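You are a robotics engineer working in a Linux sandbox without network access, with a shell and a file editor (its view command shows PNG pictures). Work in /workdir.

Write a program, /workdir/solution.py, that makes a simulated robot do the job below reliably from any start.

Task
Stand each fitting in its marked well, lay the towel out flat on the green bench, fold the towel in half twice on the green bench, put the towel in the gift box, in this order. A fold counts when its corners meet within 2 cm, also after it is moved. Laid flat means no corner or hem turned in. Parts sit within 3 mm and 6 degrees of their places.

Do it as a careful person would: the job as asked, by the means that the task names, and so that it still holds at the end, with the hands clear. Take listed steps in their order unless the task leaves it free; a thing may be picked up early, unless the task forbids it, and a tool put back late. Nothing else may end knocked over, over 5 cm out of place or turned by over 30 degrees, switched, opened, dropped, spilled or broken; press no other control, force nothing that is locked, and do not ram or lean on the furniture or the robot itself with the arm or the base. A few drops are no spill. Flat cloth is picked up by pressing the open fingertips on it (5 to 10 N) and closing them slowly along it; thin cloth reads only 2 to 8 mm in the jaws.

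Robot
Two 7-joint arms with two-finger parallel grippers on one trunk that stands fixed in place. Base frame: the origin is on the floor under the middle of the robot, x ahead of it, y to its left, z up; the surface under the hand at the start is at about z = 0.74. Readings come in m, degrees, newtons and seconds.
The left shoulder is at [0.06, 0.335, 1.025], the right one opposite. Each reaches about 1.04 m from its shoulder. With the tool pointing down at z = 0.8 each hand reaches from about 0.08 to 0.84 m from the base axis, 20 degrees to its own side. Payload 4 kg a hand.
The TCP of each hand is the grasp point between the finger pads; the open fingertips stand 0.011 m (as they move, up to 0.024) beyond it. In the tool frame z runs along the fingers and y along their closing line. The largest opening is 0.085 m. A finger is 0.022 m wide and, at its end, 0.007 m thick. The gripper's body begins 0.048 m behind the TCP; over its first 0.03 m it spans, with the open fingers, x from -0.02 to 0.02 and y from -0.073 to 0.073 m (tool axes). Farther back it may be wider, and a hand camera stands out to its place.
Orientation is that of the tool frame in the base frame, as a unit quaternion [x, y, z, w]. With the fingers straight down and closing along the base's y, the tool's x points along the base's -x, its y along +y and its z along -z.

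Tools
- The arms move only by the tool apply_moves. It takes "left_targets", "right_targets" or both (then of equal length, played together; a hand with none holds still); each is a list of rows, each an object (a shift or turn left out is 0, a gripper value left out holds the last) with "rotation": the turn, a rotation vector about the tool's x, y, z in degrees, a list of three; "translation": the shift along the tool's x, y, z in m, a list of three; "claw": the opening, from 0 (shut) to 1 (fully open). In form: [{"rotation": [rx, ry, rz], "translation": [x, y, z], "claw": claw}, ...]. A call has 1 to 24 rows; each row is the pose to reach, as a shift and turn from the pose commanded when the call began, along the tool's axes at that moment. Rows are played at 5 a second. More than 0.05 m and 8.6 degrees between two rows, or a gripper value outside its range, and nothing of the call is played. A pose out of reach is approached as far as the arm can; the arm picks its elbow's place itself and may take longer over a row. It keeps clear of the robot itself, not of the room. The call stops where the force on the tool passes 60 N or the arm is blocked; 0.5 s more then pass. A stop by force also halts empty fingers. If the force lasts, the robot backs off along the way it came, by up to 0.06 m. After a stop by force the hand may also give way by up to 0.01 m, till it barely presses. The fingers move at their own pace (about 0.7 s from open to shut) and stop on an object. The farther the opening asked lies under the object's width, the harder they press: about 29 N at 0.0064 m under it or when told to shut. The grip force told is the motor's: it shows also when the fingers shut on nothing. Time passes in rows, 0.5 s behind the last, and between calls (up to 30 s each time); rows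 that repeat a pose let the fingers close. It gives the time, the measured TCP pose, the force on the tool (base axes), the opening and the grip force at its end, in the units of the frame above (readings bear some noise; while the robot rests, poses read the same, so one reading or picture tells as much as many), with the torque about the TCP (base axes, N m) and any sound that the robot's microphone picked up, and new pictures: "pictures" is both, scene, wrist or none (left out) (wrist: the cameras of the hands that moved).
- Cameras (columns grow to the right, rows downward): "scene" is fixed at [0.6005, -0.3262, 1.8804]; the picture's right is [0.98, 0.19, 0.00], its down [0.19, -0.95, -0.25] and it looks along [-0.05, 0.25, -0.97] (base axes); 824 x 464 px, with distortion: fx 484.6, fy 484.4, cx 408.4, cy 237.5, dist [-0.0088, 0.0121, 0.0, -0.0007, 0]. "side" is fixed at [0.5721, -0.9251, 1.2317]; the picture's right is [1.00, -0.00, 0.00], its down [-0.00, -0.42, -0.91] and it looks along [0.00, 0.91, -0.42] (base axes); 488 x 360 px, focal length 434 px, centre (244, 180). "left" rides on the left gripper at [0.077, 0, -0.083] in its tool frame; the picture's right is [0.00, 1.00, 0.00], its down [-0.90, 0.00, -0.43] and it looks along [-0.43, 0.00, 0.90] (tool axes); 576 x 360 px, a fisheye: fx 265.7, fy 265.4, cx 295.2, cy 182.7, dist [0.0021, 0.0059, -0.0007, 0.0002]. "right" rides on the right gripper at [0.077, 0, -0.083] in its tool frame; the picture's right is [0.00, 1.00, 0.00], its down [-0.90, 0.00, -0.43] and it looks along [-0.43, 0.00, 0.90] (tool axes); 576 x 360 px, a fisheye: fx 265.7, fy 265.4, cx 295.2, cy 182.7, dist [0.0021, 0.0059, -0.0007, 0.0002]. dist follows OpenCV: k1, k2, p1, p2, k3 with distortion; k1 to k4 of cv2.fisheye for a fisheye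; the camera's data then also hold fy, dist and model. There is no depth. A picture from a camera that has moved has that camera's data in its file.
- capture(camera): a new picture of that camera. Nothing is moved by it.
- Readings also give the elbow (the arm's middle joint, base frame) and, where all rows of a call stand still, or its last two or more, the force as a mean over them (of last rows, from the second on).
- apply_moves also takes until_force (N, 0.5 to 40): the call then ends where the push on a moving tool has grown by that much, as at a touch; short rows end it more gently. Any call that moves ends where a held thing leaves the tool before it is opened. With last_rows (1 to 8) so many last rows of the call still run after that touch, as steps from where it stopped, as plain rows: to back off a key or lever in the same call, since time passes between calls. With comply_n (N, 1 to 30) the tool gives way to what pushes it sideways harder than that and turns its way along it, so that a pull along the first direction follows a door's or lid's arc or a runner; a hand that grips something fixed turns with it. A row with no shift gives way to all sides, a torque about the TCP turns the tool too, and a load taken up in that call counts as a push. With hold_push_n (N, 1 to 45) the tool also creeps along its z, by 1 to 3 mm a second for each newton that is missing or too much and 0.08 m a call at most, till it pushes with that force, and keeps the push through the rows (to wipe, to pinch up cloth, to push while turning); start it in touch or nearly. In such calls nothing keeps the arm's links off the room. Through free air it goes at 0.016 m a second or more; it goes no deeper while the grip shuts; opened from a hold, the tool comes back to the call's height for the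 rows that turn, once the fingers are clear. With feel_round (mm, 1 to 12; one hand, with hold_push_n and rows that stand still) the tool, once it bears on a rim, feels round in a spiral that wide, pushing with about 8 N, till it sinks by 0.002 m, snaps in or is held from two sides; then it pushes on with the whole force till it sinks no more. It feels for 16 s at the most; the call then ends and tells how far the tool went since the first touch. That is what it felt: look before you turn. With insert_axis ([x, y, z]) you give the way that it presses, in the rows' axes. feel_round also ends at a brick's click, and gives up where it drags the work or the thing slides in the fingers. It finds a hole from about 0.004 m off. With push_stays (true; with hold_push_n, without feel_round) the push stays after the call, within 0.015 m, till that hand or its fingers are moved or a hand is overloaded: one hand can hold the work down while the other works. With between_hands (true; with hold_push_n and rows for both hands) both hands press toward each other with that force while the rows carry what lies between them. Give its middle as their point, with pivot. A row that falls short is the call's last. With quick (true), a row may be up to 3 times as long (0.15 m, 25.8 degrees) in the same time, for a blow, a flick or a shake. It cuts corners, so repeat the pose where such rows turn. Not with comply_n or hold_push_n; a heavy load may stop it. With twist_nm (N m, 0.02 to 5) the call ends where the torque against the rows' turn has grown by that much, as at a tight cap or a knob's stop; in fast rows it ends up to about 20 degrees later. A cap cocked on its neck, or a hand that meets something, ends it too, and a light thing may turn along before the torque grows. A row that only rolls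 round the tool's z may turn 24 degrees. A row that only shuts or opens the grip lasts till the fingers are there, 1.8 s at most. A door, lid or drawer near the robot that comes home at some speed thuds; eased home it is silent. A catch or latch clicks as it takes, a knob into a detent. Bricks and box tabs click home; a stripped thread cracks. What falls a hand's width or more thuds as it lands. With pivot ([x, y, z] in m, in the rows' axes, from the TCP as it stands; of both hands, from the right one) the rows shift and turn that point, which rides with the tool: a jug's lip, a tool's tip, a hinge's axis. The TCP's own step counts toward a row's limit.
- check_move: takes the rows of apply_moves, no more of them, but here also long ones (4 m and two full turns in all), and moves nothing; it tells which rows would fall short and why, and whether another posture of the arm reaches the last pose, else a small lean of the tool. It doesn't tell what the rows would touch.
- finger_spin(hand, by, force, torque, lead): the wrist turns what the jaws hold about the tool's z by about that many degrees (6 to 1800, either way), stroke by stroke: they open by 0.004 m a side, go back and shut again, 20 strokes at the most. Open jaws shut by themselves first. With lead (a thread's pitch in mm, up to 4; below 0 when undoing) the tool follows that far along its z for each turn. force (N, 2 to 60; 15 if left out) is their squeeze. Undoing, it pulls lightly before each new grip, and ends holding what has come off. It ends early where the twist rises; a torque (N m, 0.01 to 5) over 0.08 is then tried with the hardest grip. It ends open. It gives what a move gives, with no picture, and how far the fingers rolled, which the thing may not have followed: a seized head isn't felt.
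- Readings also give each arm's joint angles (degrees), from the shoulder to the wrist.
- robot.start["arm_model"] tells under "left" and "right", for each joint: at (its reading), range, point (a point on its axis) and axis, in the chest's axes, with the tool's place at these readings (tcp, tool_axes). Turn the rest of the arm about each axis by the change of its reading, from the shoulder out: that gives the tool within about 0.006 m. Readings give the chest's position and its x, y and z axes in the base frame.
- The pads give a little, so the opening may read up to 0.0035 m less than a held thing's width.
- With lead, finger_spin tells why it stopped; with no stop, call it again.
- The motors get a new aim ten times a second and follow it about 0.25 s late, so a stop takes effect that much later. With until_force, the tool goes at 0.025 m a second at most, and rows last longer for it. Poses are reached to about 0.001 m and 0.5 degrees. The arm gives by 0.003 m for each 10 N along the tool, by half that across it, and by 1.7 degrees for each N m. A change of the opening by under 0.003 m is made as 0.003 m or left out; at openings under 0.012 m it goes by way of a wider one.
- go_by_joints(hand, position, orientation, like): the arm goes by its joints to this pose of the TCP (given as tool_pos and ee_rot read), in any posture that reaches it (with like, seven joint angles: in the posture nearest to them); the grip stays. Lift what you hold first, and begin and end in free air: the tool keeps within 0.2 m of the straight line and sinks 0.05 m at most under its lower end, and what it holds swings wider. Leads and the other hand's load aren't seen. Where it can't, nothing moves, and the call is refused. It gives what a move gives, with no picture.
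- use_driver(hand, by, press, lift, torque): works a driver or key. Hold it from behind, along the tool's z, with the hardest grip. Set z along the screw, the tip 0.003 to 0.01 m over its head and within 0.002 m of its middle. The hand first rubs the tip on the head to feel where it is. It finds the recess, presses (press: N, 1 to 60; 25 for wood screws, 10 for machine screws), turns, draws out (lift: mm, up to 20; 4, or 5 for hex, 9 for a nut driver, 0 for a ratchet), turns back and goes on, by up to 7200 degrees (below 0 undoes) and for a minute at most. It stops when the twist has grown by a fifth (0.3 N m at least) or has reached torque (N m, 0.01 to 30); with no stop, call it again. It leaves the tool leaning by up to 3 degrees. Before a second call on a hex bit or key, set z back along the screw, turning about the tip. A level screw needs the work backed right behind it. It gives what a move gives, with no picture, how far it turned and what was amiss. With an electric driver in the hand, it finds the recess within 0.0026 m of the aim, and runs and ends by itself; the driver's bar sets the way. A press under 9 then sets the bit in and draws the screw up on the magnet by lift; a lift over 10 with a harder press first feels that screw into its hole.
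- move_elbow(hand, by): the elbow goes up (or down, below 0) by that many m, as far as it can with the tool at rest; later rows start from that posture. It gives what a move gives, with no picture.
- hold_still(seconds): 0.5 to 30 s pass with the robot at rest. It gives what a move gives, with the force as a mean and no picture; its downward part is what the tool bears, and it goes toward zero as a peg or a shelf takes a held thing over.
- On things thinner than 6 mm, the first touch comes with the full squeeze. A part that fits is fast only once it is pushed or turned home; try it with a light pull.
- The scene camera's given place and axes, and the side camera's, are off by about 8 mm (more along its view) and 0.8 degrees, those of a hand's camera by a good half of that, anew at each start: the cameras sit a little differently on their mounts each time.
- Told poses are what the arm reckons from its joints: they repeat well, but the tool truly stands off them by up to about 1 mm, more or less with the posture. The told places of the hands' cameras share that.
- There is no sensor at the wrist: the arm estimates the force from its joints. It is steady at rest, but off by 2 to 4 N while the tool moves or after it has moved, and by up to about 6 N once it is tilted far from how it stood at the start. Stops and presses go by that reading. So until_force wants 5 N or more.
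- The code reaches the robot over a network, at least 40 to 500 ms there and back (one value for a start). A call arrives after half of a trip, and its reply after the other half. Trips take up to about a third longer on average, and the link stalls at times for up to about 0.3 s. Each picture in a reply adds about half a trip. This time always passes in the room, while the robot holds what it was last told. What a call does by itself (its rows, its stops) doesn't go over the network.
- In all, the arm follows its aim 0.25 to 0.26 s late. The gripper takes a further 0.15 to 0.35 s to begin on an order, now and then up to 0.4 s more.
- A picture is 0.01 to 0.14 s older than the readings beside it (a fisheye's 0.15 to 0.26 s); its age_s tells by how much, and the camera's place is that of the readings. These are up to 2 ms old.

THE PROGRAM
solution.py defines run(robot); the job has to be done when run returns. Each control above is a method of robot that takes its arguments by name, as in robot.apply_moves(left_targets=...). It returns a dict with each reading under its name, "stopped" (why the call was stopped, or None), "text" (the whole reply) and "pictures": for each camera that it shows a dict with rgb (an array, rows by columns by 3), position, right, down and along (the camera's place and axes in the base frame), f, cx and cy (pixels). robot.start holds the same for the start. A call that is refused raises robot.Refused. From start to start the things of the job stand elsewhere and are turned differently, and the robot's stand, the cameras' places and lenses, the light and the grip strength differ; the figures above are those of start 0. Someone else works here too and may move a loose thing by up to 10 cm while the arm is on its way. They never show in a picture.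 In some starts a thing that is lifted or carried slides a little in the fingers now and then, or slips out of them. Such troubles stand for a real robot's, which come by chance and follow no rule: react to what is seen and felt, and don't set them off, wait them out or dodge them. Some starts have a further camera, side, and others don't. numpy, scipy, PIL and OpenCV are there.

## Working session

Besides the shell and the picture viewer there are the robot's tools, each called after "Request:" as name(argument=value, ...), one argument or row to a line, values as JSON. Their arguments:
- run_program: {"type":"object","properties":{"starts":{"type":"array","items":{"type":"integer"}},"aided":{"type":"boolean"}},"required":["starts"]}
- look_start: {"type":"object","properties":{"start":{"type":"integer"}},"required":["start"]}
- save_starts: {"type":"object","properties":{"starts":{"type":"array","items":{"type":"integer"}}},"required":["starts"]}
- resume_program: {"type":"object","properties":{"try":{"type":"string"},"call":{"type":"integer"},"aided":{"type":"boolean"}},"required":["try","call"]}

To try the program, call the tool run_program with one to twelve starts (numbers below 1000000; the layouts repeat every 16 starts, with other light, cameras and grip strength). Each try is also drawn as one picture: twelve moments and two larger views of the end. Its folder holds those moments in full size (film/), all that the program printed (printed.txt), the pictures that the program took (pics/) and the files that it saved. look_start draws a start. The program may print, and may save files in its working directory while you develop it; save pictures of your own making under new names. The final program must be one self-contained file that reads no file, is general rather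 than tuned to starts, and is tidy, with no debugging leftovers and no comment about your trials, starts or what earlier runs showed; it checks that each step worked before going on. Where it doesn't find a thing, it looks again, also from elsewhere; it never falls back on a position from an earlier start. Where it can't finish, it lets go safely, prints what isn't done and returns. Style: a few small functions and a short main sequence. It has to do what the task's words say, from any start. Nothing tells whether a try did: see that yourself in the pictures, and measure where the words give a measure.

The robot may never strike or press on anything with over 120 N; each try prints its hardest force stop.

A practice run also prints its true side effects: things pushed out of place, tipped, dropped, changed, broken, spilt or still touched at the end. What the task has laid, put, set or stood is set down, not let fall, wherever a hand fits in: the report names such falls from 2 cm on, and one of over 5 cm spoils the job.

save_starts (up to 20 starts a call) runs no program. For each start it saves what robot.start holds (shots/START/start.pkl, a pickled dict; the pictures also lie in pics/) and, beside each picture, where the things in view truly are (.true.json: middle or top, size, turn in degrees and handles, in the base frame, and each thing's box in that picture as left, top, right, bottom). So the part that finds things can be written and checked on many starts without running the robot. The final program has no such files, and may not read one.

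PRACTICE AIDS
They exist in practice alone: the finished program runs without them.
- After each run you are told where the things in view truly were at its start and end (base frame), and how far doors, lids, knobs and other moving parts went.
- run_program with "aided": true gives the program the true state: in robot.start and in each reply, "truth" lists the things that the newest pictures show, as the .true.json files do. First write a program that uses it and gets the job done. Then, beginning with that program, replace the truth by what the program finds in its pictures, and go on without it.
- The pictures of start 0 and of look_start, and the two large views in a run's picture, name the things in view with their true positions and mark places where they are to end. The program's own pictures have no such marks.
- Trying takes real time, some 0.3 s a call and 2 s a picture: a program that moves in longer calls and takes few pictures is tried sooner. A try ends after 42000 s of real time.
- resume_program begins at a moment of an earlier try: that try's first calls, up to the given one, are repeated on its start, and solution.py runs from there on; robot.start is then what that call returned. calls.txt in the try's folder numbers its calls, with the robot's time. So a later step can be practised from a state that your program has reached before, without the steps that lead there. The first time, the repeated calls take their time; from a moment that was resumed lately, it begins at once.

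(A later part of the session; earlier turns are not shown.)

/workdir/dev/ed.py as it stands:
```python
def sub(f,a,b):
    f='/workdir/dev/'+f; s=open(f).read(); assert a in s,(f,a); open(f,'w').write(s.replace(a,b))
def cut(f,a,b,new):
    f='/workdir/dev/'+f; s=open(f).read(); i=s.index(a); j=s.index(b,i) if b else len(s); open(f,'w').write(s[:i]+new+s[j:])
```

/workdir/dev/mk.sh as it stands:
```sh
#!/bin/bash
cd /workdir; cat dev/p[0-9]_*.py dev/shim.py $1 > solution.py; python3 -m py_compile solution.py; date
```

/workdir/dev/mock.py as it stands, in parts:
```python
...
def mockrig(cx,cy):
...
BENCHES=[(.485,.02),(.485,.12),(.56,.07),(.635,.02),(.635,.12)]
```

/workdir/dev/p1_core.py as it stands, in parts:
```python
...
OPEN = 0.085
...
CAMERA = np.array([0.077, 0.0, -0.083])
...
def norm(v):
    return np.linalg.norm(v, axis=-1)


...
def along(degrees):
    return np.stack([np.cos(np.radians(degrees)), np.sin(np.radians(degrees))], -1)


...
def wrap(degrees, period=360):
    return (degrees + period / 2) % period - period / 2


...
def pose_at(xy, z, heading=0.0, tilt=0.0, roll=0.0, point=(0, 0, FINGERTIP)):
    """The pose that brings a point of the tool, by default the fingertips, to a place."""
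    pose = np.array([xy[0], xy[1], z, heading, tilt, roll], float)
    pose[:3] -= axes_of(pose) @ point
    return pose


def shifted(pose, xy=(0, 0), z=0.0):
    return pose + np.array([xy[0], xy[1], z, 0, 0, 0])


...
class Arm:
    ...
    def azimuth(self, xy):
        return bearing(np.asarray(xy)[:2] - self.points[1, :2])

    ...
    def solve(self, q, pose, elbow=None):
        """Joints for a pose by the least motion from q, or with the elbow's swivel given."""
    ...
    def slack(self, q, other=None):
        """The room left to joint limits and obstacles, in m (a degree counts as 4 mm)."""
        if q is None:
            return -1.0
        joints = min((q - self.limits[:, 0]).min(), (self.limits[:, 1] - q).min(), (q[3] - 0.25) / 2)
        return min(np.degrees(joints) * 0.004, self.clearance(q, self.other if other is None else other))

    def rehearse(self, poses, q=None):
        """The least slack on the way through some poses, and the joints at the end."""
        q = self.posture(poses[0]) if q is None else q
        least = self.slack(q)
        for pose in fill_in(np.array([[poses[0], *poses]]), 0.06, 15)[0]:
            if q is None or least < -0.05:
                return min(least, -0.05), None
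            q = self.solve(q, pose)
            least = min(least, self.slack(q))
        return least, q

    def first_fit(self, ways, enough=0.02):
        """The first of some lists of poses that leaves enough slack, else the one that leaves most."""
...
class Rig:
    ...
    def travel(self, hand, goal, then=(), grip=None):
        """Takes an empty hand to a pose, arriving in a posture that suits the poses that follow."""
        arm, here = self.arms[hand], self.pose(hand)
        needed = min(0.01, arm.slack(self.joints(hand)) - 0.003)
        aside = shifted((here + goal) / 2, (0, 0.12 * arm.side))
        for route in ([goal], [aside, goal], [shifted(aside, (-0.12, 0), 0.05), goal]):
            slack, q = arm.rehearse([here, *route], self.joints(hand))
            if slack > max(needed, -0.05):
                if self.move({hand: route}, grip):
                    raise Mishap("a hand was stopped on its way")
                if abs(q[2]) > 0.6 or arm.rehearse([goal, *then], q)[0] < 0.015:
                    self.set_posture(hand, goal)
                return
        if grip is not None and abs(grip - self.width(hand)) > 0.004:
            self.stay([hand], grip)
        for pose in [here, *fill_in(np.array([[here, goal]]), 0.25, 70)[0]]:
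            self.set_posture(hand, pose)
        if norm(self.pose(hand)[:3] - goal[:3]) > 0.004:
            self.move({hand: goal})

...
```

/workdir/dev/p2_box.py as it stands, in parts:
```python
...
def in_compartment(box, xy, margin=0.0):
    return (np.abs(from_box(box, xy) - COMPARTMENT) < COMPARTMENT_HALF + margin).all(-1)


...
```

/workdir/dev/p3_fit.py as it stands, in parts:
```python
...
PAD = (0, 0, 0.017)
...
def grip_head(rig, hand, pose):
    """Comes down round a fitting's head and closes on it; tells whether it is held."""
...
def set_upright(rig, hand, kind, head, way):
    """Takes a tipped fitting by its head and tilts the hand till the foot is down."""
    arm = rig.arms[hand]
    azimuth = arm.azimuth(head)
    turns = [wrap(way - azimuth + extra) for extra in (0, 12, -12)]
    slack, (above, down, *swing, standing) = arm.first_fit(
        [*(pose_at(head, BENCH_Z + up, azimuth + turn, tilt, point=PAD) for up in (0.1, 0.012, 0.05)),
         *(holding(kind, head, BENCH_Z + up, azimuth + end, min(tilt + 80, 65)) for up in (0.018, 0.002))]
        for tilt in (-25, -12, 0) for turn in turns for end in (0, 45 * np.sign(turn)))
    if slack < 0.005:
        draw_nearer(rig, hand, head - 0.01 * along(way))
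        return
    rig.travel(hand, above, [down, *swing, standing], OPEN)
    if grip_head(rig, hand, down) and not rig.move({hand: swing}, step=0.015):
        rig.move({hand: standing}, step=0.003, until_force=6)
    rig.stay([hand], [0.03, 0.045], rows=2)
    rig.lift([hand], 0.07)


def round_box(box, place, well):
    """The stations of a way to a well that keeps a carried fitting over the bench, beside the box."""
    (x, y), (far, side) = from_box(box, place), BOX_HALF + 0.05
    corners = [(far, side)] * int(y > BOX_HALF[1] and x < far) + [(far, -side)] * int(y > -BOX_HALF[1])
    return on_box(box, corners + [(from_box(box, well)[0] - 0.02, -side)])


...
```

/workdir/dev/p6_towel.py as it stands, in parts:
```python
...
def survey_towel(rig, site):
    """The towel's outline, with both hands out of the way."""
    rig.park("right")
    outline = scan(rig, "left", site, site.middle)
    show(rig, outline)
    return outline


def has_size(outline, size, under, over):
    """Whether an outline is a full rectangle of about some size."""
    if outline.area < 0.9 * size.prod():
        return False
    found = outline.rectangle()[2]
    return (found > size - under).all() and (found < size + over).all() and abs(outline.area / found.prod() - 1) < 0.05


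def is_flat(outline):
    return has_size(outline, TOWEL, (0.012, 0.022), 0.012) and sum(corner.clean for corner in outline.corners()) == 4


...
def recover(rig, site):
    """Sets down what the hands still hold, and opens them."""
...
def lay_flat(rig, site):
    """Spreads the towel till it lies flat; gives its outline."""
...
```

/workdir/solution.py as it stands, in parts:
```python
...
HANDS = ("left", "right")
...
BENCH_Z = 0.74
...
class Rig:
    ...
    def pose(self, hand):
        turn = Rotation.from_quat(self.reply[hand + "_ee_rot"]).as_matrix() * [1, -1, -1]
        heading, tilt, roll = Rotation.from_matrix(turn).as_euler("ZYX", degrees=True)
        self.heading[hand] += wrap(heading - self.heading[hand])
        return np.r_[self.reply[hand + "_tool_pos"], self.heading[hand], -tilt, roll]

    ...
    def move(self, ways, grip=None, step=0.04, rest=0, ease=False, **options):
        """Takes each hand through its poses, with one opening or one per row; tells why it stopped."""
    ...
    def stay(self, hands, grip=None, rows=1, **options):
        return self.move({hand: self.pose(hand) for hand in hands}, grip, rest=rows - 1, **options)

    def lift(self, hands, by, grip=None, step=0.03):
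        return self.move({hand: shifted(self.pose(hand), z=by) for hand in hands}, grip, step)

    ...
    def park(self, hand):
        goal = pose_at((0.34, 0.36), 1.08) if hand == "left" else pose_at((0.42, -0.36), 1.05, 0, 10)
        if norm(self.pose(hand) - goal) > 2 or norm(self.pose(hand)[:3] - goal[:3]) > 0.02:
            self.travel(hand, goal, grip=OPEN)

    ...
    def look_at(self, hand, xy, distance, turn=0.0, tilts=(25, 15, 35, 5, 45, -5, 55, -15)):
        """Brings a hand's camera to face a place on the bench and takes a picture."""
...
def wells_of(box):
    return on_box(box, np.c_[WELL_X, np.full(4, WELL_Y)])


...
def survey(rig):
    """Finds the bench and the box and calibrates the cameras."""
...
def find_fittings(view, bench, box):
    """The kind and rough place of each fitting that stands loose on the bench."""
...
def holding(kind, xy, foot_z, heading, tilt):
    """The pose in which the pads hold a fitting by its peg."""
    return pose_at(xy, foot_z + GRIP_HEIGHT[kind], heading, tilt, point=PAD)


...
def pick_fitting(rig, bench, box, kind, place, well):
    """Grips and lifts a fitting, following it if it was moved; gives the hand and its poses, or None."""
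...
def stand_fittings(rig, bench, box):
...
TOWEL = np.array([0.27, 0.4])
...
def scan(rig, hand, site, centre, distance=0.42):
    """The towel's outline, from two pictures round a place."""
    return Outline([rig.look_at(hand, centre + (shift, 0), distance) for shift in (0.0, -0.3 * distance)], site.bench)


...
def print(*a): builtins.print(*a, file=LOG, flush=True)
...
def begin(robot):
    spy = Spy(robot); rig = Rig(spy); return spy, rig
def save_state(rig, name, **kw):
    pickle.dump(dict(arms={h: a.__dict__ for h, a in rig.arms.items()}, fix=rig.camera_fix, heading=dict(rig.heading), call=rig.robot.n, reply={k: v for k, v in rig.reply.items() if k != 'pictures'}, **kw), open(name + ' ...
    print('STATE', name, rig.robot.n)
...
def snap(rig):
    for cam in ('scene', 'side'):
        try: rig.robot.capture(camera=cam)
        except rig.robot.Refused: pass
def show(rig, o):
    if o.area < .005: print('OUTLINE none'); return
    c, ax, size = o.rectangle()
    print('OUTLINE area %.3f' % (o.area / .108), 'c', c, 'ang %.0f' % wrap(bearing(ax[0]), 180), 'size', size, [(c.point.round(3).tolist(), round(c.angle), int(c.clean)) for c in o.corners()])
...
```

```bash
cd /workdir; cat >> dev/p6_towel.py <<'E'


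def folds_of(outline):
    """How often the towel is neatly folded, by its outline; None if it isn't."""
    if is_flat(outline):
        return 0
    for folds, size in enumerate((TOWEL / (2, 1), TOWEL / 2), 1):
        if has_size(outline, size, (0.01, 0.015), SLOP):
            return folds
    return None


def is_boxed(rig, site):
    rig.park("left")
    outline = scan(rig, "right", site, site.box[:2], 0.33)
    show(rig, outline)
    return folds_of(outline) == 2 and in_compartment(site.box, outline.line, 0.006).all()


def fold_and_box(rig, site, outline):
    """Folds the flat towel twice and puts it in the box; tells whether all of that worked."""
    folds = 0
    for _ in range(8):
        try:
            (fold_lengthwise, fold_across, box_towel)[folds](rig, site, outline)
            if folds == 2:
                return is_boxed(rig, site)
        except Mishap as e:
            print('MISHAP', e); snap(rig)
            recover(rig, site)
        outline = survey_towel(rig, site); snap(rig)
        if folds_of(outline) not in (folds, folds + 1):
            return False
        folds = folds_of(outline)
        save_state(rig, 'fold%d' % folds, bench=site.bench, box=site.box)
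    return False
E
cat > dev/e8.py <<'E'
START = int(os.getcwd().split('start')[-1].split('_')[0])
CUT, SKEW, SLOP = 950, (0, 12)[START % 2], 0.03
def tip_one(rig, site, kind, tilt, turn):
    rig.park('left')
    known = find_fittings(rig.look_at('right', site.bench[0] + (0.68, 0.3) * np.ptp(site.bench, axis=0), 0.36), site)
    place = [xy for name, xy in known if name == kind][0]
    hand, poses = pick_fitting(rig, site, kind, place, wells_of(site.box)[0])
    h = rig.pose(hand)[3]
    rig.move({hand: holding(kind, place, BENCH_Z + 0.03, h + turn, min(poses[0][4] + tilt, 80))})
    rig.stay([hand], 0.06); rig.lift([hand], 0.08)
    print('TIPPED', kind)
def run(robot):
    spy, rig = begin(robot)
    try:
        site = survey(rig)
        print('bench', site.bench.ravel(), 'box', site.box, 'fix', rig.camera_fix)
        if START % 16 not in (5, 11):
            for kind, turn in (('hook', (-30, 40, 0)[START % 3]), (('plug', 'strainer')[START // 2 % 2], (30, 0, -30)[START % 3])):
                try: tip_one(rig, site, kind, 60, turn)
                except (Mishap, IndexError) as e: print('TIPFAIL', e)
        try: stand_fittings(rig, site)
        except Failed as e: print('FAILED', e); builtins.print('FAILED', e)
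        snap(rig)
        save_state(rig, 'fit', bench=site.bench, box=site.box)
        o = lay_flat(rig, site); snap(rig)
        save_state(rig, 'flat', bench=site.bench, box=site.box)
        print('RESULT', fold_and_box(rig, site, o))
        for hand in HANDS: rig.park(hand)
        snap(rig)
    except (Failed, Mishap) as e:
        builtins.print('FAILED', e); print('FAILED', e)
    finally:
        pickle.dump(spy.log, open('log.pkl', 'wb'))
E
bash dev/mk.sh dev/e8.py; python3 -m pyflakes solution.py 2>/dev/null | head; python3 /tmp/t9.py 02 efu 2>&1 | tail -50
```

```text
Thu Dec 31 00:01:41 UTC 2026
0.485 0.02
   W t 45 0.049 lift<unpinch
   W t 49 0.014 lay<lay_between
   edge t 52 0.040 travel<pinch
   edge t 52 0.030 lift<unpinch
   fold1 t 39 0.025 pinch<fold_lengthwise
   fold2 t 28 0.030 pinch<pinch_end
   box t 44 0.023 travel<look_at
   fetch t 36 0.035 travel<pinch
   upright t 11 0.037 travel<draw_nearer
      right 0.029 [103.  35.] 8
      right 0.027 [-53.  25.] 8
   upright t 24 0.028 set_upright<<lambda>
      right 0.029 [103.  35.] 8
      right 0.027 [-53.  25.] 8
   upright t 18 0.065 lift<set_upright
      right 0.045 [133.  25.] 7
      right 0.026 [-23.  15.] 7
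   upright t 39 0.062 lift<set_upright
      right 0.029 [103.  35.] 8
      right 0.026 [-23.  15.] 8
0.56 0.07
   W t 43 0.063 unpinch<spread_by_edge
   W t 47 0.013 lay<lay_between
   edge t 53 0.049 travel<look_at
   edge t 50 0.046 unpinch<spread_by_edge
   fold1 t 38 0.047 lay<lay_between
    pinch<pinch_end 0.001 jump1 ('l', [-28, 42, -20, 113, 7, 29, 3])
   fold2 t 28 0.001 pinch<pinch_end
   box t 36 0.050 travel<look_at
   fetch t 32 0.061 travel<look_at
   upright t 12 0.038 travel<draw_nearer
      right 0.022 [80. 45.] 8
      right 0.027 [12. 25.] 8
   upright t 26 0.025 travel<set_upright
      right 0.022 [80. 45.] 8
      right 0.027 [12. 25.] 8
   upright t 21 0.034 lift<set_upright
      right 0.061 [110.  25.] 7
      right 0.027 [12. 25.] 7
    travel<set_upright -0.253 jump35 ('r', [29, 71, -57, 41, -111, -95, 238])
    travel<set_upright -0.280 jump4 ('r', [35, 72, -55, 38, -106, -95, 245])
    grip_head<set_upright -0.271 jump3 ('r', [34, 76, -54, 41, -105, -91, 241])
    grip_head<set_upright -0.264 jump0 ('r', [34, 78, -53, 42, -104, -88, 240])
    grip_head<set_upright -0.259 jump0 ('r', [34, 78, -53, 42, -104, -88, 240])
    grip_head<set_upright -0.259 jump0 ('r', [34, 78, -53, 42, -104, -88, 240])
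    set_upright<<lambda> -0.267 jump36 ('r', [-4, 74, -62, 109, -33, -48, 80])
   upright t 22 -0.280 travel<set_upright
      right 0.022 [80. 45.] 8
      right 0.027 [12. 25.] 8
```

```bash
cd /workdir; python3 - <<'E'
import sys; sys.path.insert(0,'dev')
from ed import *
sub('p1_core.py','''            q = self.solve(q, pose)
            least = min(least, self.slack(q))
''','''            before, q = q, self.solve(q, pose)
            least = min(least, self.slack(q), 1 if q is None else (0.9 - np.abs(q - before).max()) / 5)
''')
sub('p1_core.py','q)[0] < 0.015:','q)[0] < 0.025:')
E
python3 /tmp/t9.py 01234 hefu 2>&1 | grep -v '^      right' | awk '{ if ($0 ~ /jump|MISHAP|Error|^0/) print; else printf "%s %s %s | ", $1, $(NF-2), $(NF-1) }'
```

```text
0.485 0.02
heap[0.15, 124 0.031 | heap[0.25, 81 0.032 | heap[0.43] 55 0.041 | W 52 0.059 | W 49 0.014 | edge 52 0.040 | edge 52 0.048 | fold1 37 0.065 | fold2 27 0.031 | box 40 0.026 | fetch 33 0.034 | upright 11 0.037 | upright 24 0.028 | upright 18 0.065 | upright 30 0.033 | 0.485 0.12
heap[0.15, 115 0.030 | heap[0.25, 86 0.029 | heap[0.43] 62 0.041 | W 53 0.055 | W 52 0.014 | edge 53 0.040 | edge 53 0.051 | fold1 38 0.058 | fold2 28 0.031 | box 41 0.030 | fetch 33 0.026 | upright 14 0.021 | upright 22 0.033 | upright 26 0.068 | upright 30 0.033 | 0.56 0.07
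heap[0.15, 119 0.040 | heap[0.25, 82 0.040 | heap[0.43] 62 0.041 | W 49 0.061 | W 49 0.013 | edge 53 0.049 | edge 50 0.051 | fold1 38 0.060 | fold2 28 0.017 | box 36 0.049 | fetch 32 0.060 | upright 12 0.038 | upright 26 0.025 | upright 21 0.034 |     travel<set_upright -0.253 jump35 ('r', [29, 71, -57, 41, -111, -95, 238])
    travel<set_upright -0.280 jump4 ('r', [35, 72, -55, 38, -106, -95, 245])
    grip_head<set_upright -0.271 jump3 ('r', [34, 76, -54, 41, -105, -91, 241])
    grip_head<set_upright -0.264 jump0 ('r', [34, 78, -53, 42, -104, -88, 240])
    grip_head<set_upright -0.259 jump0 ('r', [34, 78, -53, 42, -104, -88, 240])
    grip_head<set_upright -0.259 jump0 ('r', [34, 78, -53, 42, -104, -88, 240])
    set_upright<<lambda> -0.267 jump36 ('r', [-4, 74, -62, 109, -33, -48, 80])
upright 22 -0.280 | 0.635 0.02
heap[0.15, 119 0.028 | heap[0.25, 81 0.040 | heap[0.43] 61 0.040 | W 49 0.058 | W 49 0.013 | edge 52 0.029 | edge 54 0.035 | fold1 37 0.066 | fold2 27 0.031 | box 39 0.027 | fetch 32 0.052 | upright 12 0.057 | upright 11 0.037 | upright 21 0.049 | upright 28 0.022 | 0.635 0.12
heap[0.15, 119 0.040 | heap[0.25, 88 0.040 | heap[0.43] 63 0.040 | W 51 0.043 | W 48 0.013 | edge 57 0.051 | edge 54 0.048 | fold1 38 0.067 | fold2 32 0.031 | box 41 0.053 | fetch 32 0.041 | upright 12 0.034 | upright 11 0.037 | upright 22 0.046 | upright 19 0.071 | 
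```

```bash
cd /workdir; python3 /tmp/t9.py 2 hefu V 2>&1 | tail -32 | head -24
```

```text
    set_upright<<lambda> 0.089 jump0 ('r', [-31, 85, -69, 106, -28, -58, 84])
    lift<set_upright 0.089 jump4 ('r', [-32, 76, -72, 107, -38, -57, 87])
   upright t 26 0.025 travel<set_upright
      right 0.022 [80. 45.] 8
      right 0.027 [12. 25.] 8
    travel<set_upright 0.095 jump7 ('r', [-46, 79, -92, 83, -118, -75, 45])
    grip_head<set_upright 0.140 jump2 ('r', [-46, 84, -88, 85, -114, -70, 45])
    grip_head<set_upright 0.141 jump0 ('r', [-46, 86, -86, 85, -112, -68, 45])
    grip_head<set_upright 0.142 jump0 ('r', [-46, 86, -86, 85, -112, -68, 45])
    grip_head<set_upright 0.142 jump0 ('r', [-46, 86, -86, 85, -112, -68, 45])
    set_upright<<lambda> 0.056 jump9 ('r', [-34, 73, -65, 131, -39, -77, 61])
    set_upright<<lambda> 0.038 jump10 ('r', [-39, 77, -60, 136, -20, -76, 63])
    set_upright<<lambda> 0.038 jump0 ('r', [-39, 79, -58, 135, -17, -77, 63])
    set_upright<<lambda> 0.040 jump0 ('r', [-39, 79, -58, 135, -17, -77, 63])
    lift<set_upright 0.034 jump4 ('r', [-41, 68, -66, 137, -29, -71, 63])
   upright t 21 0.034 lift<set_upright
      right 0.061 [110.  25.] 7
      right 0.027 [12. 25.] 7
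    travel<set_upright -0.253 jump35 ('r', [29, 71, -57, 41, -111, -95, 238])
    travel<set_upright -0.280 jump4 ('r', [35, 72, -55, 38, -106, -95, 245])
    grip_head<set_upright -0.271 jump3 ('r', [34, 76, -54, 41, -105, -91, 241])
    grip_head<set_upright -0.264 jump0 ('r', [34, 78, -53, 42, -104, -88, 240])
    grip_head<set_upright -0.259 jump0 ('r', [34, 78, -53, 42, -104, -88, 240])
    grip_head<set_upright -0.259 jump0 ('r', [34, 78, -53, 42, -104, -88, 240])
```

```bash
cd /workdir; python3 - <<'E'
import sys; sys.path.insert(0,'dev')
from ed import *
sub('p3_fit.py','''    rig.stay([hand], [0.03, 0.045], rows=2)
    rig.lift([hand], 0.07)
''','''    rig.stay([hand], [0.03, 0.045], rows=2)
    rig.move({hand: [shifted(rig.pose(hand), z=0.08), above]}, step=0.025)
''')
E
python3 /tmp/t9.py 01234 u V 2>&1 | grep -A0 -E 'upright t|travel<set_up|JOINTS|MISHAP' | cut -c1-110
```

```text
   upright t 12 0.037 draw_nearer<set_upright
--
    travel<set_upright 0.036 jump7 ('r', [8, 48, 6, 70, -19, 60, -97])
    travel<set_upright 0.052 jump5 ('r', [15, 39, 19, 95, -39, 27, -138])
--
   upright t 31 0.028 set_upright<<lambda>
--
    travel<set_upright 0.093 jump11 ('r', [-25, 38, -7, 97, -26, 52, -63])
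--
   upright t 20 0.065 set_upright<<lambda>
--
    travel<set_upright 0.062 jump5 ('r', [33, 57, -22, 59, 35, 88, 34])
    travel<set_upright 0.093 jump4 ('r', [37, 54, -27, 68, 48, 76, 56])
--
   upright t 27 0.059 set_upright<<lambda>
--
    JOINTS right [33. 61.  0. 41. -0. 69.  0.]
--
   upright t 15 0.021 draw_nearer<set_upright
--
    travel<set_upright 0.065 jump6 ('r', [3, 43, -23, 90, 46, 32, 127])
--
   upright t 29 0.033 set_upright<<lambda>
--
    travel<set_upright 0.092 jump8 ('r', [15, 47, 29, 75, -19, 89, 9])
    travel<set_upright 0.092 jump5 ('r', [19, 41, 42, 103, -59, 65, -47])
    JOINTS right [ -8.  35.   0. 102. -35.  47. -66.]
--
   upright t 30 0.068 set_upright<<lambda>
--
    travel<set_upright 0.030 jump6 ('r', [46, 68, -9, 31, 24, 101, 40])
    travel<set_upright 0.036 jump5 ('r', [51, 63, -12, 42, 34, 85, 66])
--
   upright t 26 0.030 travel<set_upright
--
   upright t 13 0.038 draw_nearer<set_upright
--
    travel<set_upright 0.025 jump7 ('r', [-9, 54, -39, 75, 55, 43, 134])
    JOINTS right [ 10.  47.   0.  76.   8.  32. 164.]
--
   upright t 33 -0.514 set_upright<<lambda>
--
    travel<set_upright -0.514 jump0 ('r', [-20, 69, -74, 75, -93, -66, 304])
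  MISHAP upright a move would leave an arm no room ['set_upright', 'travel', 'move']
--
   upright t 11 -0.533 lift<recover
--
    JOINTS right [ -6.  -0.   0. 103.  -1.  68.   6.]
    JOINTS right [16. 21. -0. 90.  1. 71. 27.]
    JOINTS right [34. 44.  0. 65. 11. 80. 50.]
    JOINTS right [48. 64. -0. 40. 25. 81. 77.]
--
   upright t 37 0.036 set_upright<<lambda>
--
   upright t 13 0.057 draw_nearer<set_upright
--
   upright t 11 0.037 draw_nearer<set_upright
--
    travel<set_upright 0.049 jump7 ('r', [-20, 55, -10, 61, -18, 67, -78])
--
   upright t 26 0.049 travel<set_upright
--
    travel<set_upright 0.057 jump5 ('r', [18, 64, -37, 45, 49, 99, 38])
    travel<set_upright 0.056 jump6 ('r', [28, 68, -42, 42, 64, 82, 83])
    JOINTS right [40. 62. -0. 44. 26. 71. 94.]
--
   upright t 29 0.008 set_upright<<lambda>
--
   upright t 13 0.035 travel<draw_nearer
--
   upright t 11 0.037 draw_nearer<set_upright
--
    travel<set_upright 0.046 jump8 ('r', [-9, 54, -9, 62, -17, 65, -83])
    travel<set_upright 0.105 jump5 ('r', [-11, 52, -10, 67, -20, 61, -85])
--
   upright t 28 0.046 travel<set_upright
--
   upright t 14 0.045 travel<draw_nearer
```

```bash
cd /workdir; cat > /tmp/t10.py <<'E'
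__name__='x'
exec(open('/tmp/t8.py').read())
import io, contextlib as cl
_d=draw_nearer
def draw_nearer(*a): global DN; DN=1
for cx,cy in (BENCHES[0],BENCHES[2],BENCHES[4]):
  for p in ((cx+.17,cy-.05),(cx+.17,cy-.3),(cx+.03,cy-.2),(cx-.1,cy-.39)):
    o=[]
    for w in range(0,360,30):
        m,rig,site=mockrig(cx,cy); p=np.array(p); DN=0
        a=rig.arms['right']
        with cl.redirect_stdout(io.StringIO()):
            rig.travel('right',pose_at(p,BENCH_Z+.18,a.azimuth(p),25,point=CAMERA)); m.worst=(9,'')
            try: set_upright(rig,'right','hook',p,w); rig.travel('right',pose_at(p,BENCH_Z+.18,a.azimuth(p),25,point=CAMERA))
            except Mishap: m.worst=(-1,'')
        o.append('  - ' if DN else '%4.0f'%(m.worst[0]*1000))
    builtins.print('%.2f %5.2f'%tuple(p),*o)
E
time python3 /tmp/t10.py; sed -i 's/(0.9 - np.abs(q - before).max()) \/ 5/(0.7 - np.abs(q - before).max()) \/ 5/' dev/p1_core.py; python3 /tmp/t10.py
```

```text
0.66 -0.03   15   23   52   28   45   63   58   56   51   39   21   23
0.66 -0.28   15   23   26   53   63   66   35   58   59   50   24   23
0.52 -0.18   57   56   56   56   57   57   57   56   57   57   57   57
0.39 -0.37   -    -   -46  -47  -46  -46   -    -    -    -    -    - 
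0.73  0.02   -    -    -    -    -    -    -    -    -    -    -    - 
0.73 -0.23   15   23   50   34   51   56 -493   56   57   41   21   23
0.59 -0.13   36   29   40   41   42   46 -376   35   35   36   36   37
0.46 -0.32   27   25   18   15   13   11    9    9   11   13   16   21
0.81  0.07   -    -    -    -    -    -    -    -    -    -    -    - 
0.81 -0.18   -    -    -    -    -    -    -    -    -    -    -    - 
0.67 -0.08   62   62   26   37   59   73 -420   54   75   71   42   30
0.54 -0.27   57   56   56   56   57   57   58   57   57   57   57   57
0.66 -0.03   15   23   52   28   45   63   58   56   51   39   21   23
0.66 -0.28   15   23   26   53   63   66   35   58   59   50   24   23
0.52 -0.18   57   56   56   56   57   57   57   56   57   57   57   57
0.39 -0.37   -    -   -46  -47  -46  -46   -    -    -    -    -    - 
0.73  0.02   -    -    -    -    -    -    -    -    -    -    -    - 
0.73 -0.23   15   23   50   34   51   56   29   56   57   41   21   23
0.59 -0.13   36   29   40   41   42   46 -376  111   35   36   36   37
0.46 -0.32   27   25   18   15   13   10   -     9   11   13   16   21
0.81  0.07   -    -    -    -    -    -    -    -    -    -    -    - 
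0.81 -0.18   -    -    -    -    -    -    -    -    -    -    -    - 
0.67 -0.08   62   62   26   37   59   73 -420   54   75   71   42   30
0.54 -0.27   57   56   56   56   57   57   58   57   57   57   57   57
real	0m48.676s
user	0m48.443s
sys	0m0.240s
```

```bash
cd /workdir; python3 - <<'E'
import sys; sys.path.insert(0,'dev')
from ed import *
cut('p3_fit.py','def draw_nearer','def round_box','''def draw_into_reach(rig, hand, place):
    """Draws a tipped fitting over the bench toward the middle of the arm's reach, turning it a little."""
    arm = rig.arms[hand]
    azimuth = arm.azimuth(place)
    shift = 0.05 * np.sign(0.55 - norm(place - arm.points[1, :2])) * along(azimuth)
    above, down, drawn = arm.first_fit(
        [pose_at(place + share * shift, BENCH_Z + up, azimuth + 30 * share, tilt, point=PAD)
         for share, up in ((0, 0.11), (0, 0.012), (1, 0.016))] for tilt in (10, 20, 0, 30, 40))[1]
    rig.travel(hand, above, [down, drawn], 0.075)
    rig.move({hand: shifted(down, z=0.035)}, 0.075)
    if not rig.move({hand: down}, step=0.005, until_force=8):
        rig.stay([hand], [0.055, 0.035, 0.015], rows=4)
        rig.move({hand: drawn}, step=0.005, until_force=10)
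    rig.stay([hand], 0.075)
    rig.lift([hand], 0.07)


def set_upright(rig, hand, kind, head, way):
    """Takes a tipped fitting by its head and tilts the hand till the foot is down."""
    arm = rig.arms[hand]
    azimuth = arm.azimuth(head)
    slack, (above, down, *swing, standing) = arm.first_fit(
        [*(pose_at(head, BENCH_Z + up, azimuth + heading, tilt, point=PAD)
           for up, heading in ((0.1, turn), (0.012, turn), (0.04, turn), (0.045, end))),
         *(holding(kind, head, BENCH_Z + up, azimuth + end, min(tilt + 80, 65)) for up in (0.018, 0.002))]
        for tilt in (-25, -12, 0) for turn in wrap(way - azimuth + np.array([0, 12, -12]))
        for end in np.sign(turn) * np.array([40, 0]))
    if slack < 0.005:
        draw_into_reach(rig, hand, head - 0.01 * along(way))
        return
    rig.travel(hand, above, [down, *swing, standing], OPEN)
    if grip_head(rig, hand, down) and not rig.move({hand: swing}, step=0.015):
        rig.move({hand: standing}, step=0.003, until_force=6)
    rig.stay([hand], [0.03, 0.045], rows=2)
    lifted = shifted(rig.pose(hand), z=0.08)
    rig.move({hand: [lifted, np.r_[lifted[:4], 10, 0]]}, step=0.025)


''')
E
sed -i 's/draw_nearer/draw_into_reach/g' /tmp/t10.py; python3 /tmp/t10.py
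```

```text
0.66 -0.03   15   23   52   57   57   57   51   15   15   15   15   15
0.66 -0.28   15   23   21   21   21   21   -    10   27   27   27   23
0.52 -0.18   51   56   56   56   57   57   58   51   51   51   51   51
0.39 -0.37   -    -    -    -    -    -    -    -    -    -    -    - 
0.73  0.02   -    -    -    -    -    -    -    -    -    -    -    - 
0.73 -0.23   15   23   39   39   39   39   39   24   24   24   24   23
0.59 -0.13   36   29   54   61   61   63   63   61   61   61   61   60
0.46 -0.32   20   20   18   15   13   12    4    4    3    3    3    3
0.81  0.07   -    -    -    -    -    -    -    -    -    -    -    - 
0.81 -0.18   -    -    -    -    -    -    -    -    -    -    -    - 
0.67 -0.08   62   62   27   28   30   30   31   29   29   29   29   29
0.54 -0.27   50   56   56   56   57   57   58   51   51   50   50   50
```

```bash
cd /workdir; sed -i 's/shift = 0.05 \* np.sign/shift = 0.06 * np.sign/' dev/p3_fit.py; bash dev/mk.sh dev/e8.py
```

```text
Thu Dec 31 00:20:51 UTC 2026
```

Request:
run_program(
  starts=[5,11,2,3,4,13,6,9,10,12,0,7],
  aided=true,
)

```text
start 5: the program ran to its end; ended at 1091 s after 565 calls; force stops 0; side effects: none; picture: runs/011_start5/film.png
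truly, at the start (base frame, m): bath plug middle [0.57, -0.116, 0.757], turned 45.0 degrees; drain strainer middle [0.643, -0.358, 0.758], turned -65.0 degrees; suction hook middle [0.676, -0.072, 0.759], turned -123.0 degrees; suction hook middle [0.585, -0.293, 0.759], turned 91.0 degrees; towel middle [0.423, 0.106, 0.763], its own corners [[0.371, 0.215, 0.755], [0.428, 0.147, 0.745], [0.566, 0.056, 0.748], [0.399, 0.171, 0.783]], 24% lying open; green bench top [0.485, 0.02, 0.74], turned -90.0 degrees; gift box top [0.345, -0.158, 0.744], turned -90.0 degrees; gift box middle [0.345, -0.195, 0.757], turned -90.0 degrees
truly, at the end (base frame, m): bath plug middle [0.253, -0.288, 0.761], turned 125.0 degrees; drain strainer middle [0.675, -0.331, 0.755], turned -57.0 degrees; suction hook middle [0.676, -0.072, 0.759], turned -123.0 degrees; suction hook middle [0.585, -0.293, 0.759], turned 91.0 degrees; towel middle [0.558, 0.158, 0.746], its own corners [[0.63, -0.076, 0.743], [0.45, 0.063, 0.744], [0.604, 0.396, 0.756], [0.391, 0.233, 0.743]], 61% lying open; green bench top [0.485, 0.02, 0.74], turned -90.0 degrees; gift box top [0.345, -0.158, 0.744], turned -90.0 degrees; gift box middle [0.345, -0.195, 0.757], turned -90.0 degrees
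FAILED the strainer isn't in its well
FAILED the towel isn't flat

start 11: the program ran to its end; ended at 997 s after 495 calls; force stops 0; side effects: none; picture: runs/011_start11/film.png
truly, at the start (base frame, m): bath plug middle [0.516, 0.043, 0.757], turned -132.0 degrees; drain strainer middle [0.625, 0.014, 0.758], turned -92.0 degrees; suction hook middle [0.688, -0.246, 0.759], turned -13.0 degrees; suction hook middle [0.734, -0.105, 0.759], turned 48.0 degrees; towel middle [0.4, 0.251, 0.764], its own corners [[0.345, 0.358, 0.758], [0.413, 0.284, 0.744], [0.527, 0.159, 0.752], [0.394, 0.315, 0.772]], 23% lying open; green bench top [0.535, 0.07, 0.74], turned -90.0 degrees; gift box top [0.395, -0.108, 0.744], turned -90.0 degrees; gift box middle [0.395, -0.145, 0.757], turned -90.0 degrees
truly, at the end (base frame, m): bath plug middle [0.303, -0.24, 0.761], turned -60.0 degrees; drain strainer middle [0.363, -0.239, 0.762], turned -46.0 degrees; suction hook middle [0.423, -0.238, 0.763], turned -35.0 degrees; suction hook middle [0.48, -0.238, 0.763], turned 42.0 degrees; towel middle [0.501, 0.241, 0.744], its own corners [[0.647, 0.067, 0.743], [0.374, 0.039, 0.743], [0.378, 0.434, 0.743], [0.637, 0.389, 0.744]], 94% lying open; green bench top [0.535, 0.07, 0.74], turned -90.0 degrees; gift box top [0.395, -0.108, 0.744], turned -90.0 degrees; gift box middle [0.395, -0.145, 0.757], turned -90.0 degrees
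FAILED the towel isn't flat

start 2: the program ran to its end; ended at 601 s after 325 calls; force stops 0; side effects: none; picture: runs/011_start2/film.png
truly, at the start (base frame, m): bath plug middle [0.523, -0.317, 0.757], turned 5.0 degrees; drain strainer middle [0.533, -0.138, 0.758], turned -120.0 degrees; suction hook middle [0.539, -0.009, 0.759], turned 90.0 degrees; suction hook middle [0.602, -0.302, 0.759], turned 143.0 degrees; towel middle [0.356, 0.125, 0.768], its own corners [[0.334, 0.23, 0.743], [0.366, 0.154, 0.743], [0.461, 0.036, 0.743], [0.37, 0.212, 0.75]], 19% lying open; green bench top [0.485, 0.02, 0.74], turned -90.0 degrees; gift box top [0.345, -0.158, 0.744], turned -90.0 degrees; gift box middle [0.345, -0.195, 0.757], turned -90.0 degrees
truly, at the end (base frame, m): bath plug middle [0.252, -0.29, 0.761], turned 137.0 degrees; drain strainer middle [0.312, -0.29, 0.762], turned -76.0 degrees; suction hook middle [0.372, -0.289, 0.763], turned 106.0 degrees; suction hook middle [0.429, -0.289, 0.763], turned 117.0 degrees; towel middle [0.358, -0.156, 0.756], its own corners [[0.259, -0.219, 0.759], [0.277, -0.22, 0.769], [0.27, -0.214, 0.747], [0.254, -0.218, 0.749]], 26% lying open; green bench top [0.485, 0.02, 0.74], turned -90.0 degrees; gift box top [0.345, -0.158, 0.744], turned -90.0 degrees; gift box middle [0.345, -0.195, 0.757], turned -90.0 degrees

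start 3: the program ran to its end; ended at 968 s after 466 calls; force stops 0; side effects: none; picture: runs/011_start3/film.png
truly, at the start (base frame, m): bath plug middle [0.545, -0.243, 0.757], turned 0.0 degrees; drain strainer middle [0.576, -0.017, 0.758], turned 106.0 degrees; suction hook middle [0.574, -0.153, 0.759], turned -145.0 degrees; suction hook middle [0.704, -0.162, 0.759], turned -70.0 degrees; towel middle [0.426, 0.246, 0.772], its own corners [[0.333, 0.313, 0.748], [0.438, 0.29, 0.743], [0.534, 0.273, 0.743], [0.37, 0.324, 0.761]], 19% lying open; green bench top [0.485, 0.07, 0.74], turned -90.0 degrees; gift box top [0.345, -0.108, 0.744], turned -90.0 degrees; gift box middle [0.345, -0.145, 0.757], turned -90.0 degrees
truly, at the end (base frame, m): bath plug middle [0.201, -0.25, 0.761], turned 139.0 degrees; drain strainer middle [0.261, -0.251, 0.762], turned -97.0 degrees; suction hook middle [0.321, -0.25, 0.763], turned -103.0 degrees; suction hook middle [0.379, -0.25, 0.763], turned -11.0 degrees; towel middle [0.559, 0.201, 0.747], its own corners [[0.422, 0.083, 0.744], [0.627, -0.023, 0.763], [0.433, 0.313, 0.743], [0.61, 0.429, 0.743]], 58% lying open; green bench top [0.485, 0.07, 0.74], turned -90.0 degrees; gift box top [0.293, -0.119, 0.744], turned -90.0 degrees; gift box middle [0.293, -0.156, 0.757], turned -90.0 degrees; banded plush roll middle [0.535, -0.65, 0.767], turned 0.0 degrees
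FAILED the towel isn't flat

start 4: the program ran to its end; ended at 974 s after 507 calls; force stops 0; side effects: none; picture: runs/011_start4/film.png
truly, at the start (base frame, m): bath plug middle [0.692, 0.077, 0.757], turned -51.0 degrees; drain strainer middle [0.64, -0.077, 0.758], turned -99.0 degrees; suction hook middle [0.7, -0.19, 0.759], turned -103.0 degrees; suction hook middle [0.645, -0.291, 0.759], turned -110.0 degrees; towel middle [0.442, 0.174, 0.768], its own corners [[0.346, 0.248, 0.753], [0.447, 0.217, 0.743], [0.552, 0.208, 0.743], [0.385, 0.253, 0.761]], 19% lying open; green bench top [0.585, 0.02, 0.74], turned -90.0 degrees; gift box top [0.445, -0.158, 0.744], turned -90.0 degrees; gift box middle [0.445, -0.195, 0.757], turned -90.0 degrees
truly, at the end (base frame, m): bath plug middle [0.351, -0.289, 0.761], turned -11.0 degrees; drain strainer middle [0.412, -0.287, 0.762], turned -86.0 degrees; suction hook middle [0.472, -0.288, 0.763], turned -4.0 degrees; suction hook middle [0.53, -0.288, 0.763], turned -108.0 degrees; towel middle [0.503, 0.198, 0.759], its own corners [[0.459, 0.038, 0.743], [0.453, 0.062, 0.744], [0.49, 0.317, 0.758], [0.491, 0.26, 0.754]], 28% lying open; green bench top [0.585, 0.02, 0.74], turned -90.0 degrees; gift box top [0.445, -0.157, 0.744], turned -90.0 degrees; gift box middle [0.445, -0.194, 0.757], turned -90.0 degrees
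FAILED the towel isn't flat

start 13: the program ran to its end; ended at 1001 s after 518 calls; force stops 0; side effects: none; picture: runs/011_start13/film.png
truly, at the start (base frame, m): bath plug middle [0.629, -0.171, 0.757], turned 11.0 degrees; drain strainer middle [0.663, 0.081, 0.758], turned -82.0 degrees; suction hook middle [0.797, -0.27, 0.759], turned 164.0 degrees; suction hook middle [0.68, 0.005, 0.759], turned -82.0 degrees; towel middle [0.52, 0.265, 0.765], its own corners [[0.51, 0.377, 0.744], [0.534, 0.3, 0.744], [0.635, 0.181, 0.747], [0.511, 0.37, 0.757]], 20% lying open; green bench top [0.585, 0.07, 0.74], turned -90.0 degrees; gift box top [0.445, -0.108, 0.744], turned -90.0 degrees; gift box middle [0.445, -0.145, 0.757], turned -90.0 degrees
truly, at the end (base frame, m): bath plug middle [0.352, -0.239, 0.761], turned 69.0 degrees; drain strainer middle [0.411, -0.24, 0.762], turned -71.0 degrees; suction hook middle [0.473, -0.241, 0.763], turned 140.0 degrees; suction hook middle [0.53, -0.24, 0.763], turned -83.0 degrees; towel middle [0.457, -0.107, 0.756], its own corners [[0.359, -0.169, 0.747], [0.359, -0.173, 0.755], [0.362, -0.175, 0.761], [0.38, -0.17, 0.768]], 25% lying open; green bench top [0.585, 0.07, 0.74], turned -90.0 degrees; gift box top [0.445, -0.109, 0.744], turned -90.0 degrees; gift box middle [0.445, -0.146, 0.757], turned -90.0 degrees

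start 6: the program ran to its end; ended at 954 s after 484 calls; force stops 0; side effects: none; picture: runs/011_start6/film.png
truly, at the start (base frame, m): bath plug middle [0.736, -0.154, 0.757], turned -97.0 degrees; drain strainer middle [0.752, 0.04, 0.758], turned -19.0 degrees; suction hook middle [0.667, -0.018, 0.759], turned 104.0 degrees; suction hook middle [0.688, -0.304, 0.759], turned -154.0 degrees; towel middle [0.525, 0.088, 0.765], its own corners [[0.482, 0.19, 0.743], [0.532, 0.121, 0.743], [0.656, 0.034, 0.743], [0.497, 0.191, 0.76]], 20% lying open; green bench top [0.635, 0.02, 0.74], turned -90.0 degrees; gift box top [0.495, -0.158, 0.744], turned -90.0 degrees; gift box middle [0.495, -0.195, 0.757], turned -90.0 degrees
truly, at the end (base frame, m): bath plug middle [0.4, -0.29, 0.761], turned -169.0 degrees; drain strainer middle [0.462, -0.29, 0.762], turned 27.0 degrees; suction hook middle [0.579, -0.29, 0.763], turned 65.0 degrees; suction hook middle [0.522, -0.29, 0.763], turned -156.0 degrees; towel middle [0.62, 0.186, 0.754], its own corners [[0.641, 0.397, 0.747], [0.528, 0.262, 0.747], [0.693, -0.056, 0.761], [0.5, 0.124, 0.748]], 42% lying open; green bench top [0.635, 0.02, 0.74], turned -90.0 degrees; gift box top [0.494, -0.159, 0.744], turned -90.0 degrees; gift box middle [0.494, -0.196, 0.757], turned -90.0 degrees
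FAILED the towel isn't flat

start 9: the program ran to its end; ended at 995 s after 481 calls; force stops 0; side effects: none; picture: runs/011_start9/film.png
truly, at the start (base frame, m): bath plug middle [0.606, -0.322, 0.757], turned 67.0 degrees; drain strainer middle [0.675, -0.25, 0.758], turned 168.0 degrees; suction hook middle [0.628, -0.112, 0.759], turned -149.0 degrees; suction hook middle [0.789, -0.101, 0.759], turned 177.0 degrees; towel middle [0.497, 0.189, 0.773], its own corners [[0.404, 0.263, 0.758], [0.508, 0.223, 0.743], [0.604, 0.211, 0.743], [0.457, 0.27, 0.757]], 18% lying open; green bench top [0.585, 0.07, 0.74], turned -90.0 degrees; gift box top [0.445, -0.108, 0.744], turned -90.0 degrees; gift box middle [0.445, -0.145, 0.757], turned -90.0 degrees
truly, at the end (base frame, m): bath plug middle [0.352, -0.24, 0.761], turned 143.0 degrees; drain strainer middle [0.412, -0.239, 0.762], turned -155.0 degrees; suction hook middle [0.471, -0.239, 0.763], turned -149.0 degrees; suction hook middle [0.53, -0.24, 0.763], turned 169.0 degrees; towel middle [0.573, 0.245, 0.747], its own corners [[0.409, 0.163, 0.744], [0.644, 0.015, 0.748], [0.455, 0.287, 0.743], [0.62, 0.485, 0.761]], 62% lying open; green bench top [0.585, 0.07, 0.74], turned -90.0 degrees; gift box top [0.445, -0.108, 0.744], turned -90.0 degrees; gift box middle [0.445, -0.145, 0.757], turned -90.0 degrees
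FAILED the towel isn't flat

start 10: the program ran to its end; ended at 1122 s after 592 calls; force stops 0; side effects: none; picture: runs/011_start10/film.png
truly, at the start (base frame, m): bath plug middle [0.622, -0.223, 0.757], turned -114.0 degrees; drain strainer middle [0.688, 0.052, 0.758], turned -93.0 degrees; suction hook middle [0.747, -0.216, 0.759], turned 21.0 degrees; suction hook middle [0.723, -0.073, 0.759], turned -9.0 degrees; towel middle [0.432, 0.233, 0.764], its own corners [[0.328, 0.307, 0.749], [0.455, 0.315, 0.743], [0.539, 0.272, 0.743], [0.369, 0.302, 0.77]], 23% lying open; green bench top [0.585, 0.12, 0.74], turned -90.0 degrees; gift box top [0.445, -0.058, 0.744], turned -90.0 degrees; gift box middle [0.445, -0.095, 0.757], turned -90.0 degrees
truly, at the end (base frame, m): bath plug middle [0.352, -0.19, 0.761], turned -39.0 degrees; drain strainer middle [0.668, 0.041, 0.755], turned -51.0 degrees; suction hook middle [0.747, -0.216, 0.759], turned 21.0 degrees; suction hook middle [0.803, -0.139, 0.754], turned 76.0 degrees; towel middle [0.446, -0.057, 0.756], its own corners [[0.347, -0.118, 0.76], [0.364, -0.122, 0.77], [0.362, -0.118, 0.747], [0.344, -0.116, 0.747]], 26% lying open; green bench top [0.585, 0.12, 0.74], turned -90.0 degrees; gift box top [0.445, -0.058, 0.744], turned -90.0 degrees; gift box middle [0.445, -0.095, 0.757], turned -90.0 degrees; banded plush roll middle [0.635, -0.6, 0.767], turned 0.0 degrees
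FAILED the strainer isn't in its well

start 12: the program ran to its end; ended at 599 s after 324 calls; force stops 0; side effects: none; picture: runs/011_start12/film.png
truly, at the start (base frame, m): bath plug middle [0.579, -0.004, 0.757], turned 45.0 degrees; drain strainer middle [0.645, -0.202, 0.758], turned 170.0 degrees; suction hook middle [0.706, -0.27, 0.759], turned -166.0 degrees; suction hook middle [0.651, -0.022, 0.759], turned 23.0 degrees; towel middle [0.451, 0.118, 0.768], its own corners [[0.43, 0.218, 0.743], [0.459, 0.146, 0.744], [0.556, 0.039, 0.743], [0.454, 0.215, 0.743]], 20% lying open; green bench top [0.535, 0.02, 0.74], turned -90.0 degrees; gift box top [0.395, -0.158, 0.744], turned -90.0 degrees; gift box middle [0.395, -0.195, 0.757], turned -90.0 degrees
truly, at the end (base frame, m): bath plug middle [0.302, -0.287, 0.761], turned 135.0 degrees; drain strainer middle [0.362, -0.288, 0.762], turned -137.0 degrees; suction hook middle [0.423, -0.288, 0.763], turned 165.0 degrees; suction hook middle [0.481, -0.288, 0.763], turned 86.0 degrees; towel middle [0.404, -0.155, 0.757], its own corners [[0.329, -0.204, 0.747], [0.31, -0.219, 0.747], [0.309, -0.221, 0.753], [0.332, -0.23, 0.781]], 26% lying open; green bench top [0.535, 0.02, 0.74], turned -90.0 degrees; gift box top [0.397, -0.157, 0.744], turned -90.0 degrees; gift box middle [0.396, -0.194, 0.757], turned -90.0 degrees

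start 0: the program ran to its end; ended at 862 s after 425 calls; force stops 0; side effects: none; picture: runs/011_start0/film.png
truly, at the start (base frame, m): bath plug middle [0.707, 0.07, 0.757], turned -26.0 degrees; drain strainer middle [0.691, -0.107, 0.758], turned 112.0 degrees; suction hook middle [0.777, -0.276, 0.759], turned -121.0 degrees; suction hook middle [0.761, -0.069, 0.759], turned 162.0 degrees; towel middle [0.485, 0.258, 0.765], its own corners [[0.466, 0.373, 0.743], [0.498, 0.294, 0.743], [0.605, 0.2, 0.746], [0.473, 0.363, 0.761]], 20% lying open; green bench top [0.585, 0.07, 0.74], turned -90.0 degrees; gift box top [0.445, -0.108, 0.744], turned -90.0 degrees; gift box middle [0.445, -0.145, 0.757], turned -90.0 degrees
truly, at the end (base frame, m): bath plug middle [0.352, -0.238, 0.761], turned 46.0 degrees; drain strainer middle [0.412, -0.239, 0.762], turned 145.0 degrees; suction hook middle [0.472, -0.239, 0.763], turned -113.0 degrees; suction hook middle [0.529, -0.238, 0.763], turned 144.0 degrees; towel middle [0.448, -0.108, 0.756], its own corners [[0.362, -0.169, 0.767], [0.345, -0.171, 0.757], [0.346, -0.162, 0.748], [0.364, -0.177, 0.747]], 26% lying open; green bench top [0.585, 0.07, 0.74], turned -90.0 degrees; gift box top [0.445, -0.108, 0.744], turned -90.0 degrees; gift box middle [0.445, -0.145, 0.757], turned -90.0 degrees

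start 7: the program ran to its end; ended at 971 s after 507 calls; force stops 0; side effects: none; picture: runs/011_start7/film.png
truly, at the start (base frame, m): bath plug middle [0.589, 0.092, 0.757], turned 49.0 degrees; drain strainer middle [0.712, -0.037, 0.758], turned -49.0 degrees; suction hook middle [0.669, 0.057, 0.759], turned 3.0 degrees; suction hook middle [0.709, -0.173, 0.759], turned 51.0 degrees; towel middle [0.505, 0.227, 0.766], its own corners [[0.466, 0.329, 0.752], [0.51, 0.259, 0.745], [0.649, 0.183, 0.75], [0.473, 0.296, 0.779]], 22% lying open; green bench top [0.635, 0.12, 0.74], turned -90.0 degrees; gift box top [0.495, -0.058, 0.744], turned -90.0 degrees; gift box middle [0.495, -0.095, 0.757], turned -90.0 degrees
truly, at the end (base frame, m): bath plug middle [0.401, -0.191, 0.761], turned 62.0 degrees; drain strainer middle [0.461, -0.193, 0.762], turned -9.0 degrees; suction hook middle [0.522, -0.194, 0.763], turned -134.0 degrees; suction hook middle [0.579, -0.195, 0.763], turned 51.0 degrees; towel middle [0.61, 0.266, 0.748], its own corners [[0.659, 0.021, 0.755], [0.468, 0.195, 0.745], [0.665, 0.505, 0.743], [0.536, 0.355, 0.76]], 51% lying open; green bench top [0.635, 0.12, 0.74], turned -90.0 degrees; gift box top [0.497, -0.063, 0.744], turned -91.0 degrees; gift box middle [0.496, -0.1, 0.757], turned -91.0 degrees
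FAILED the towel isn't flat
```

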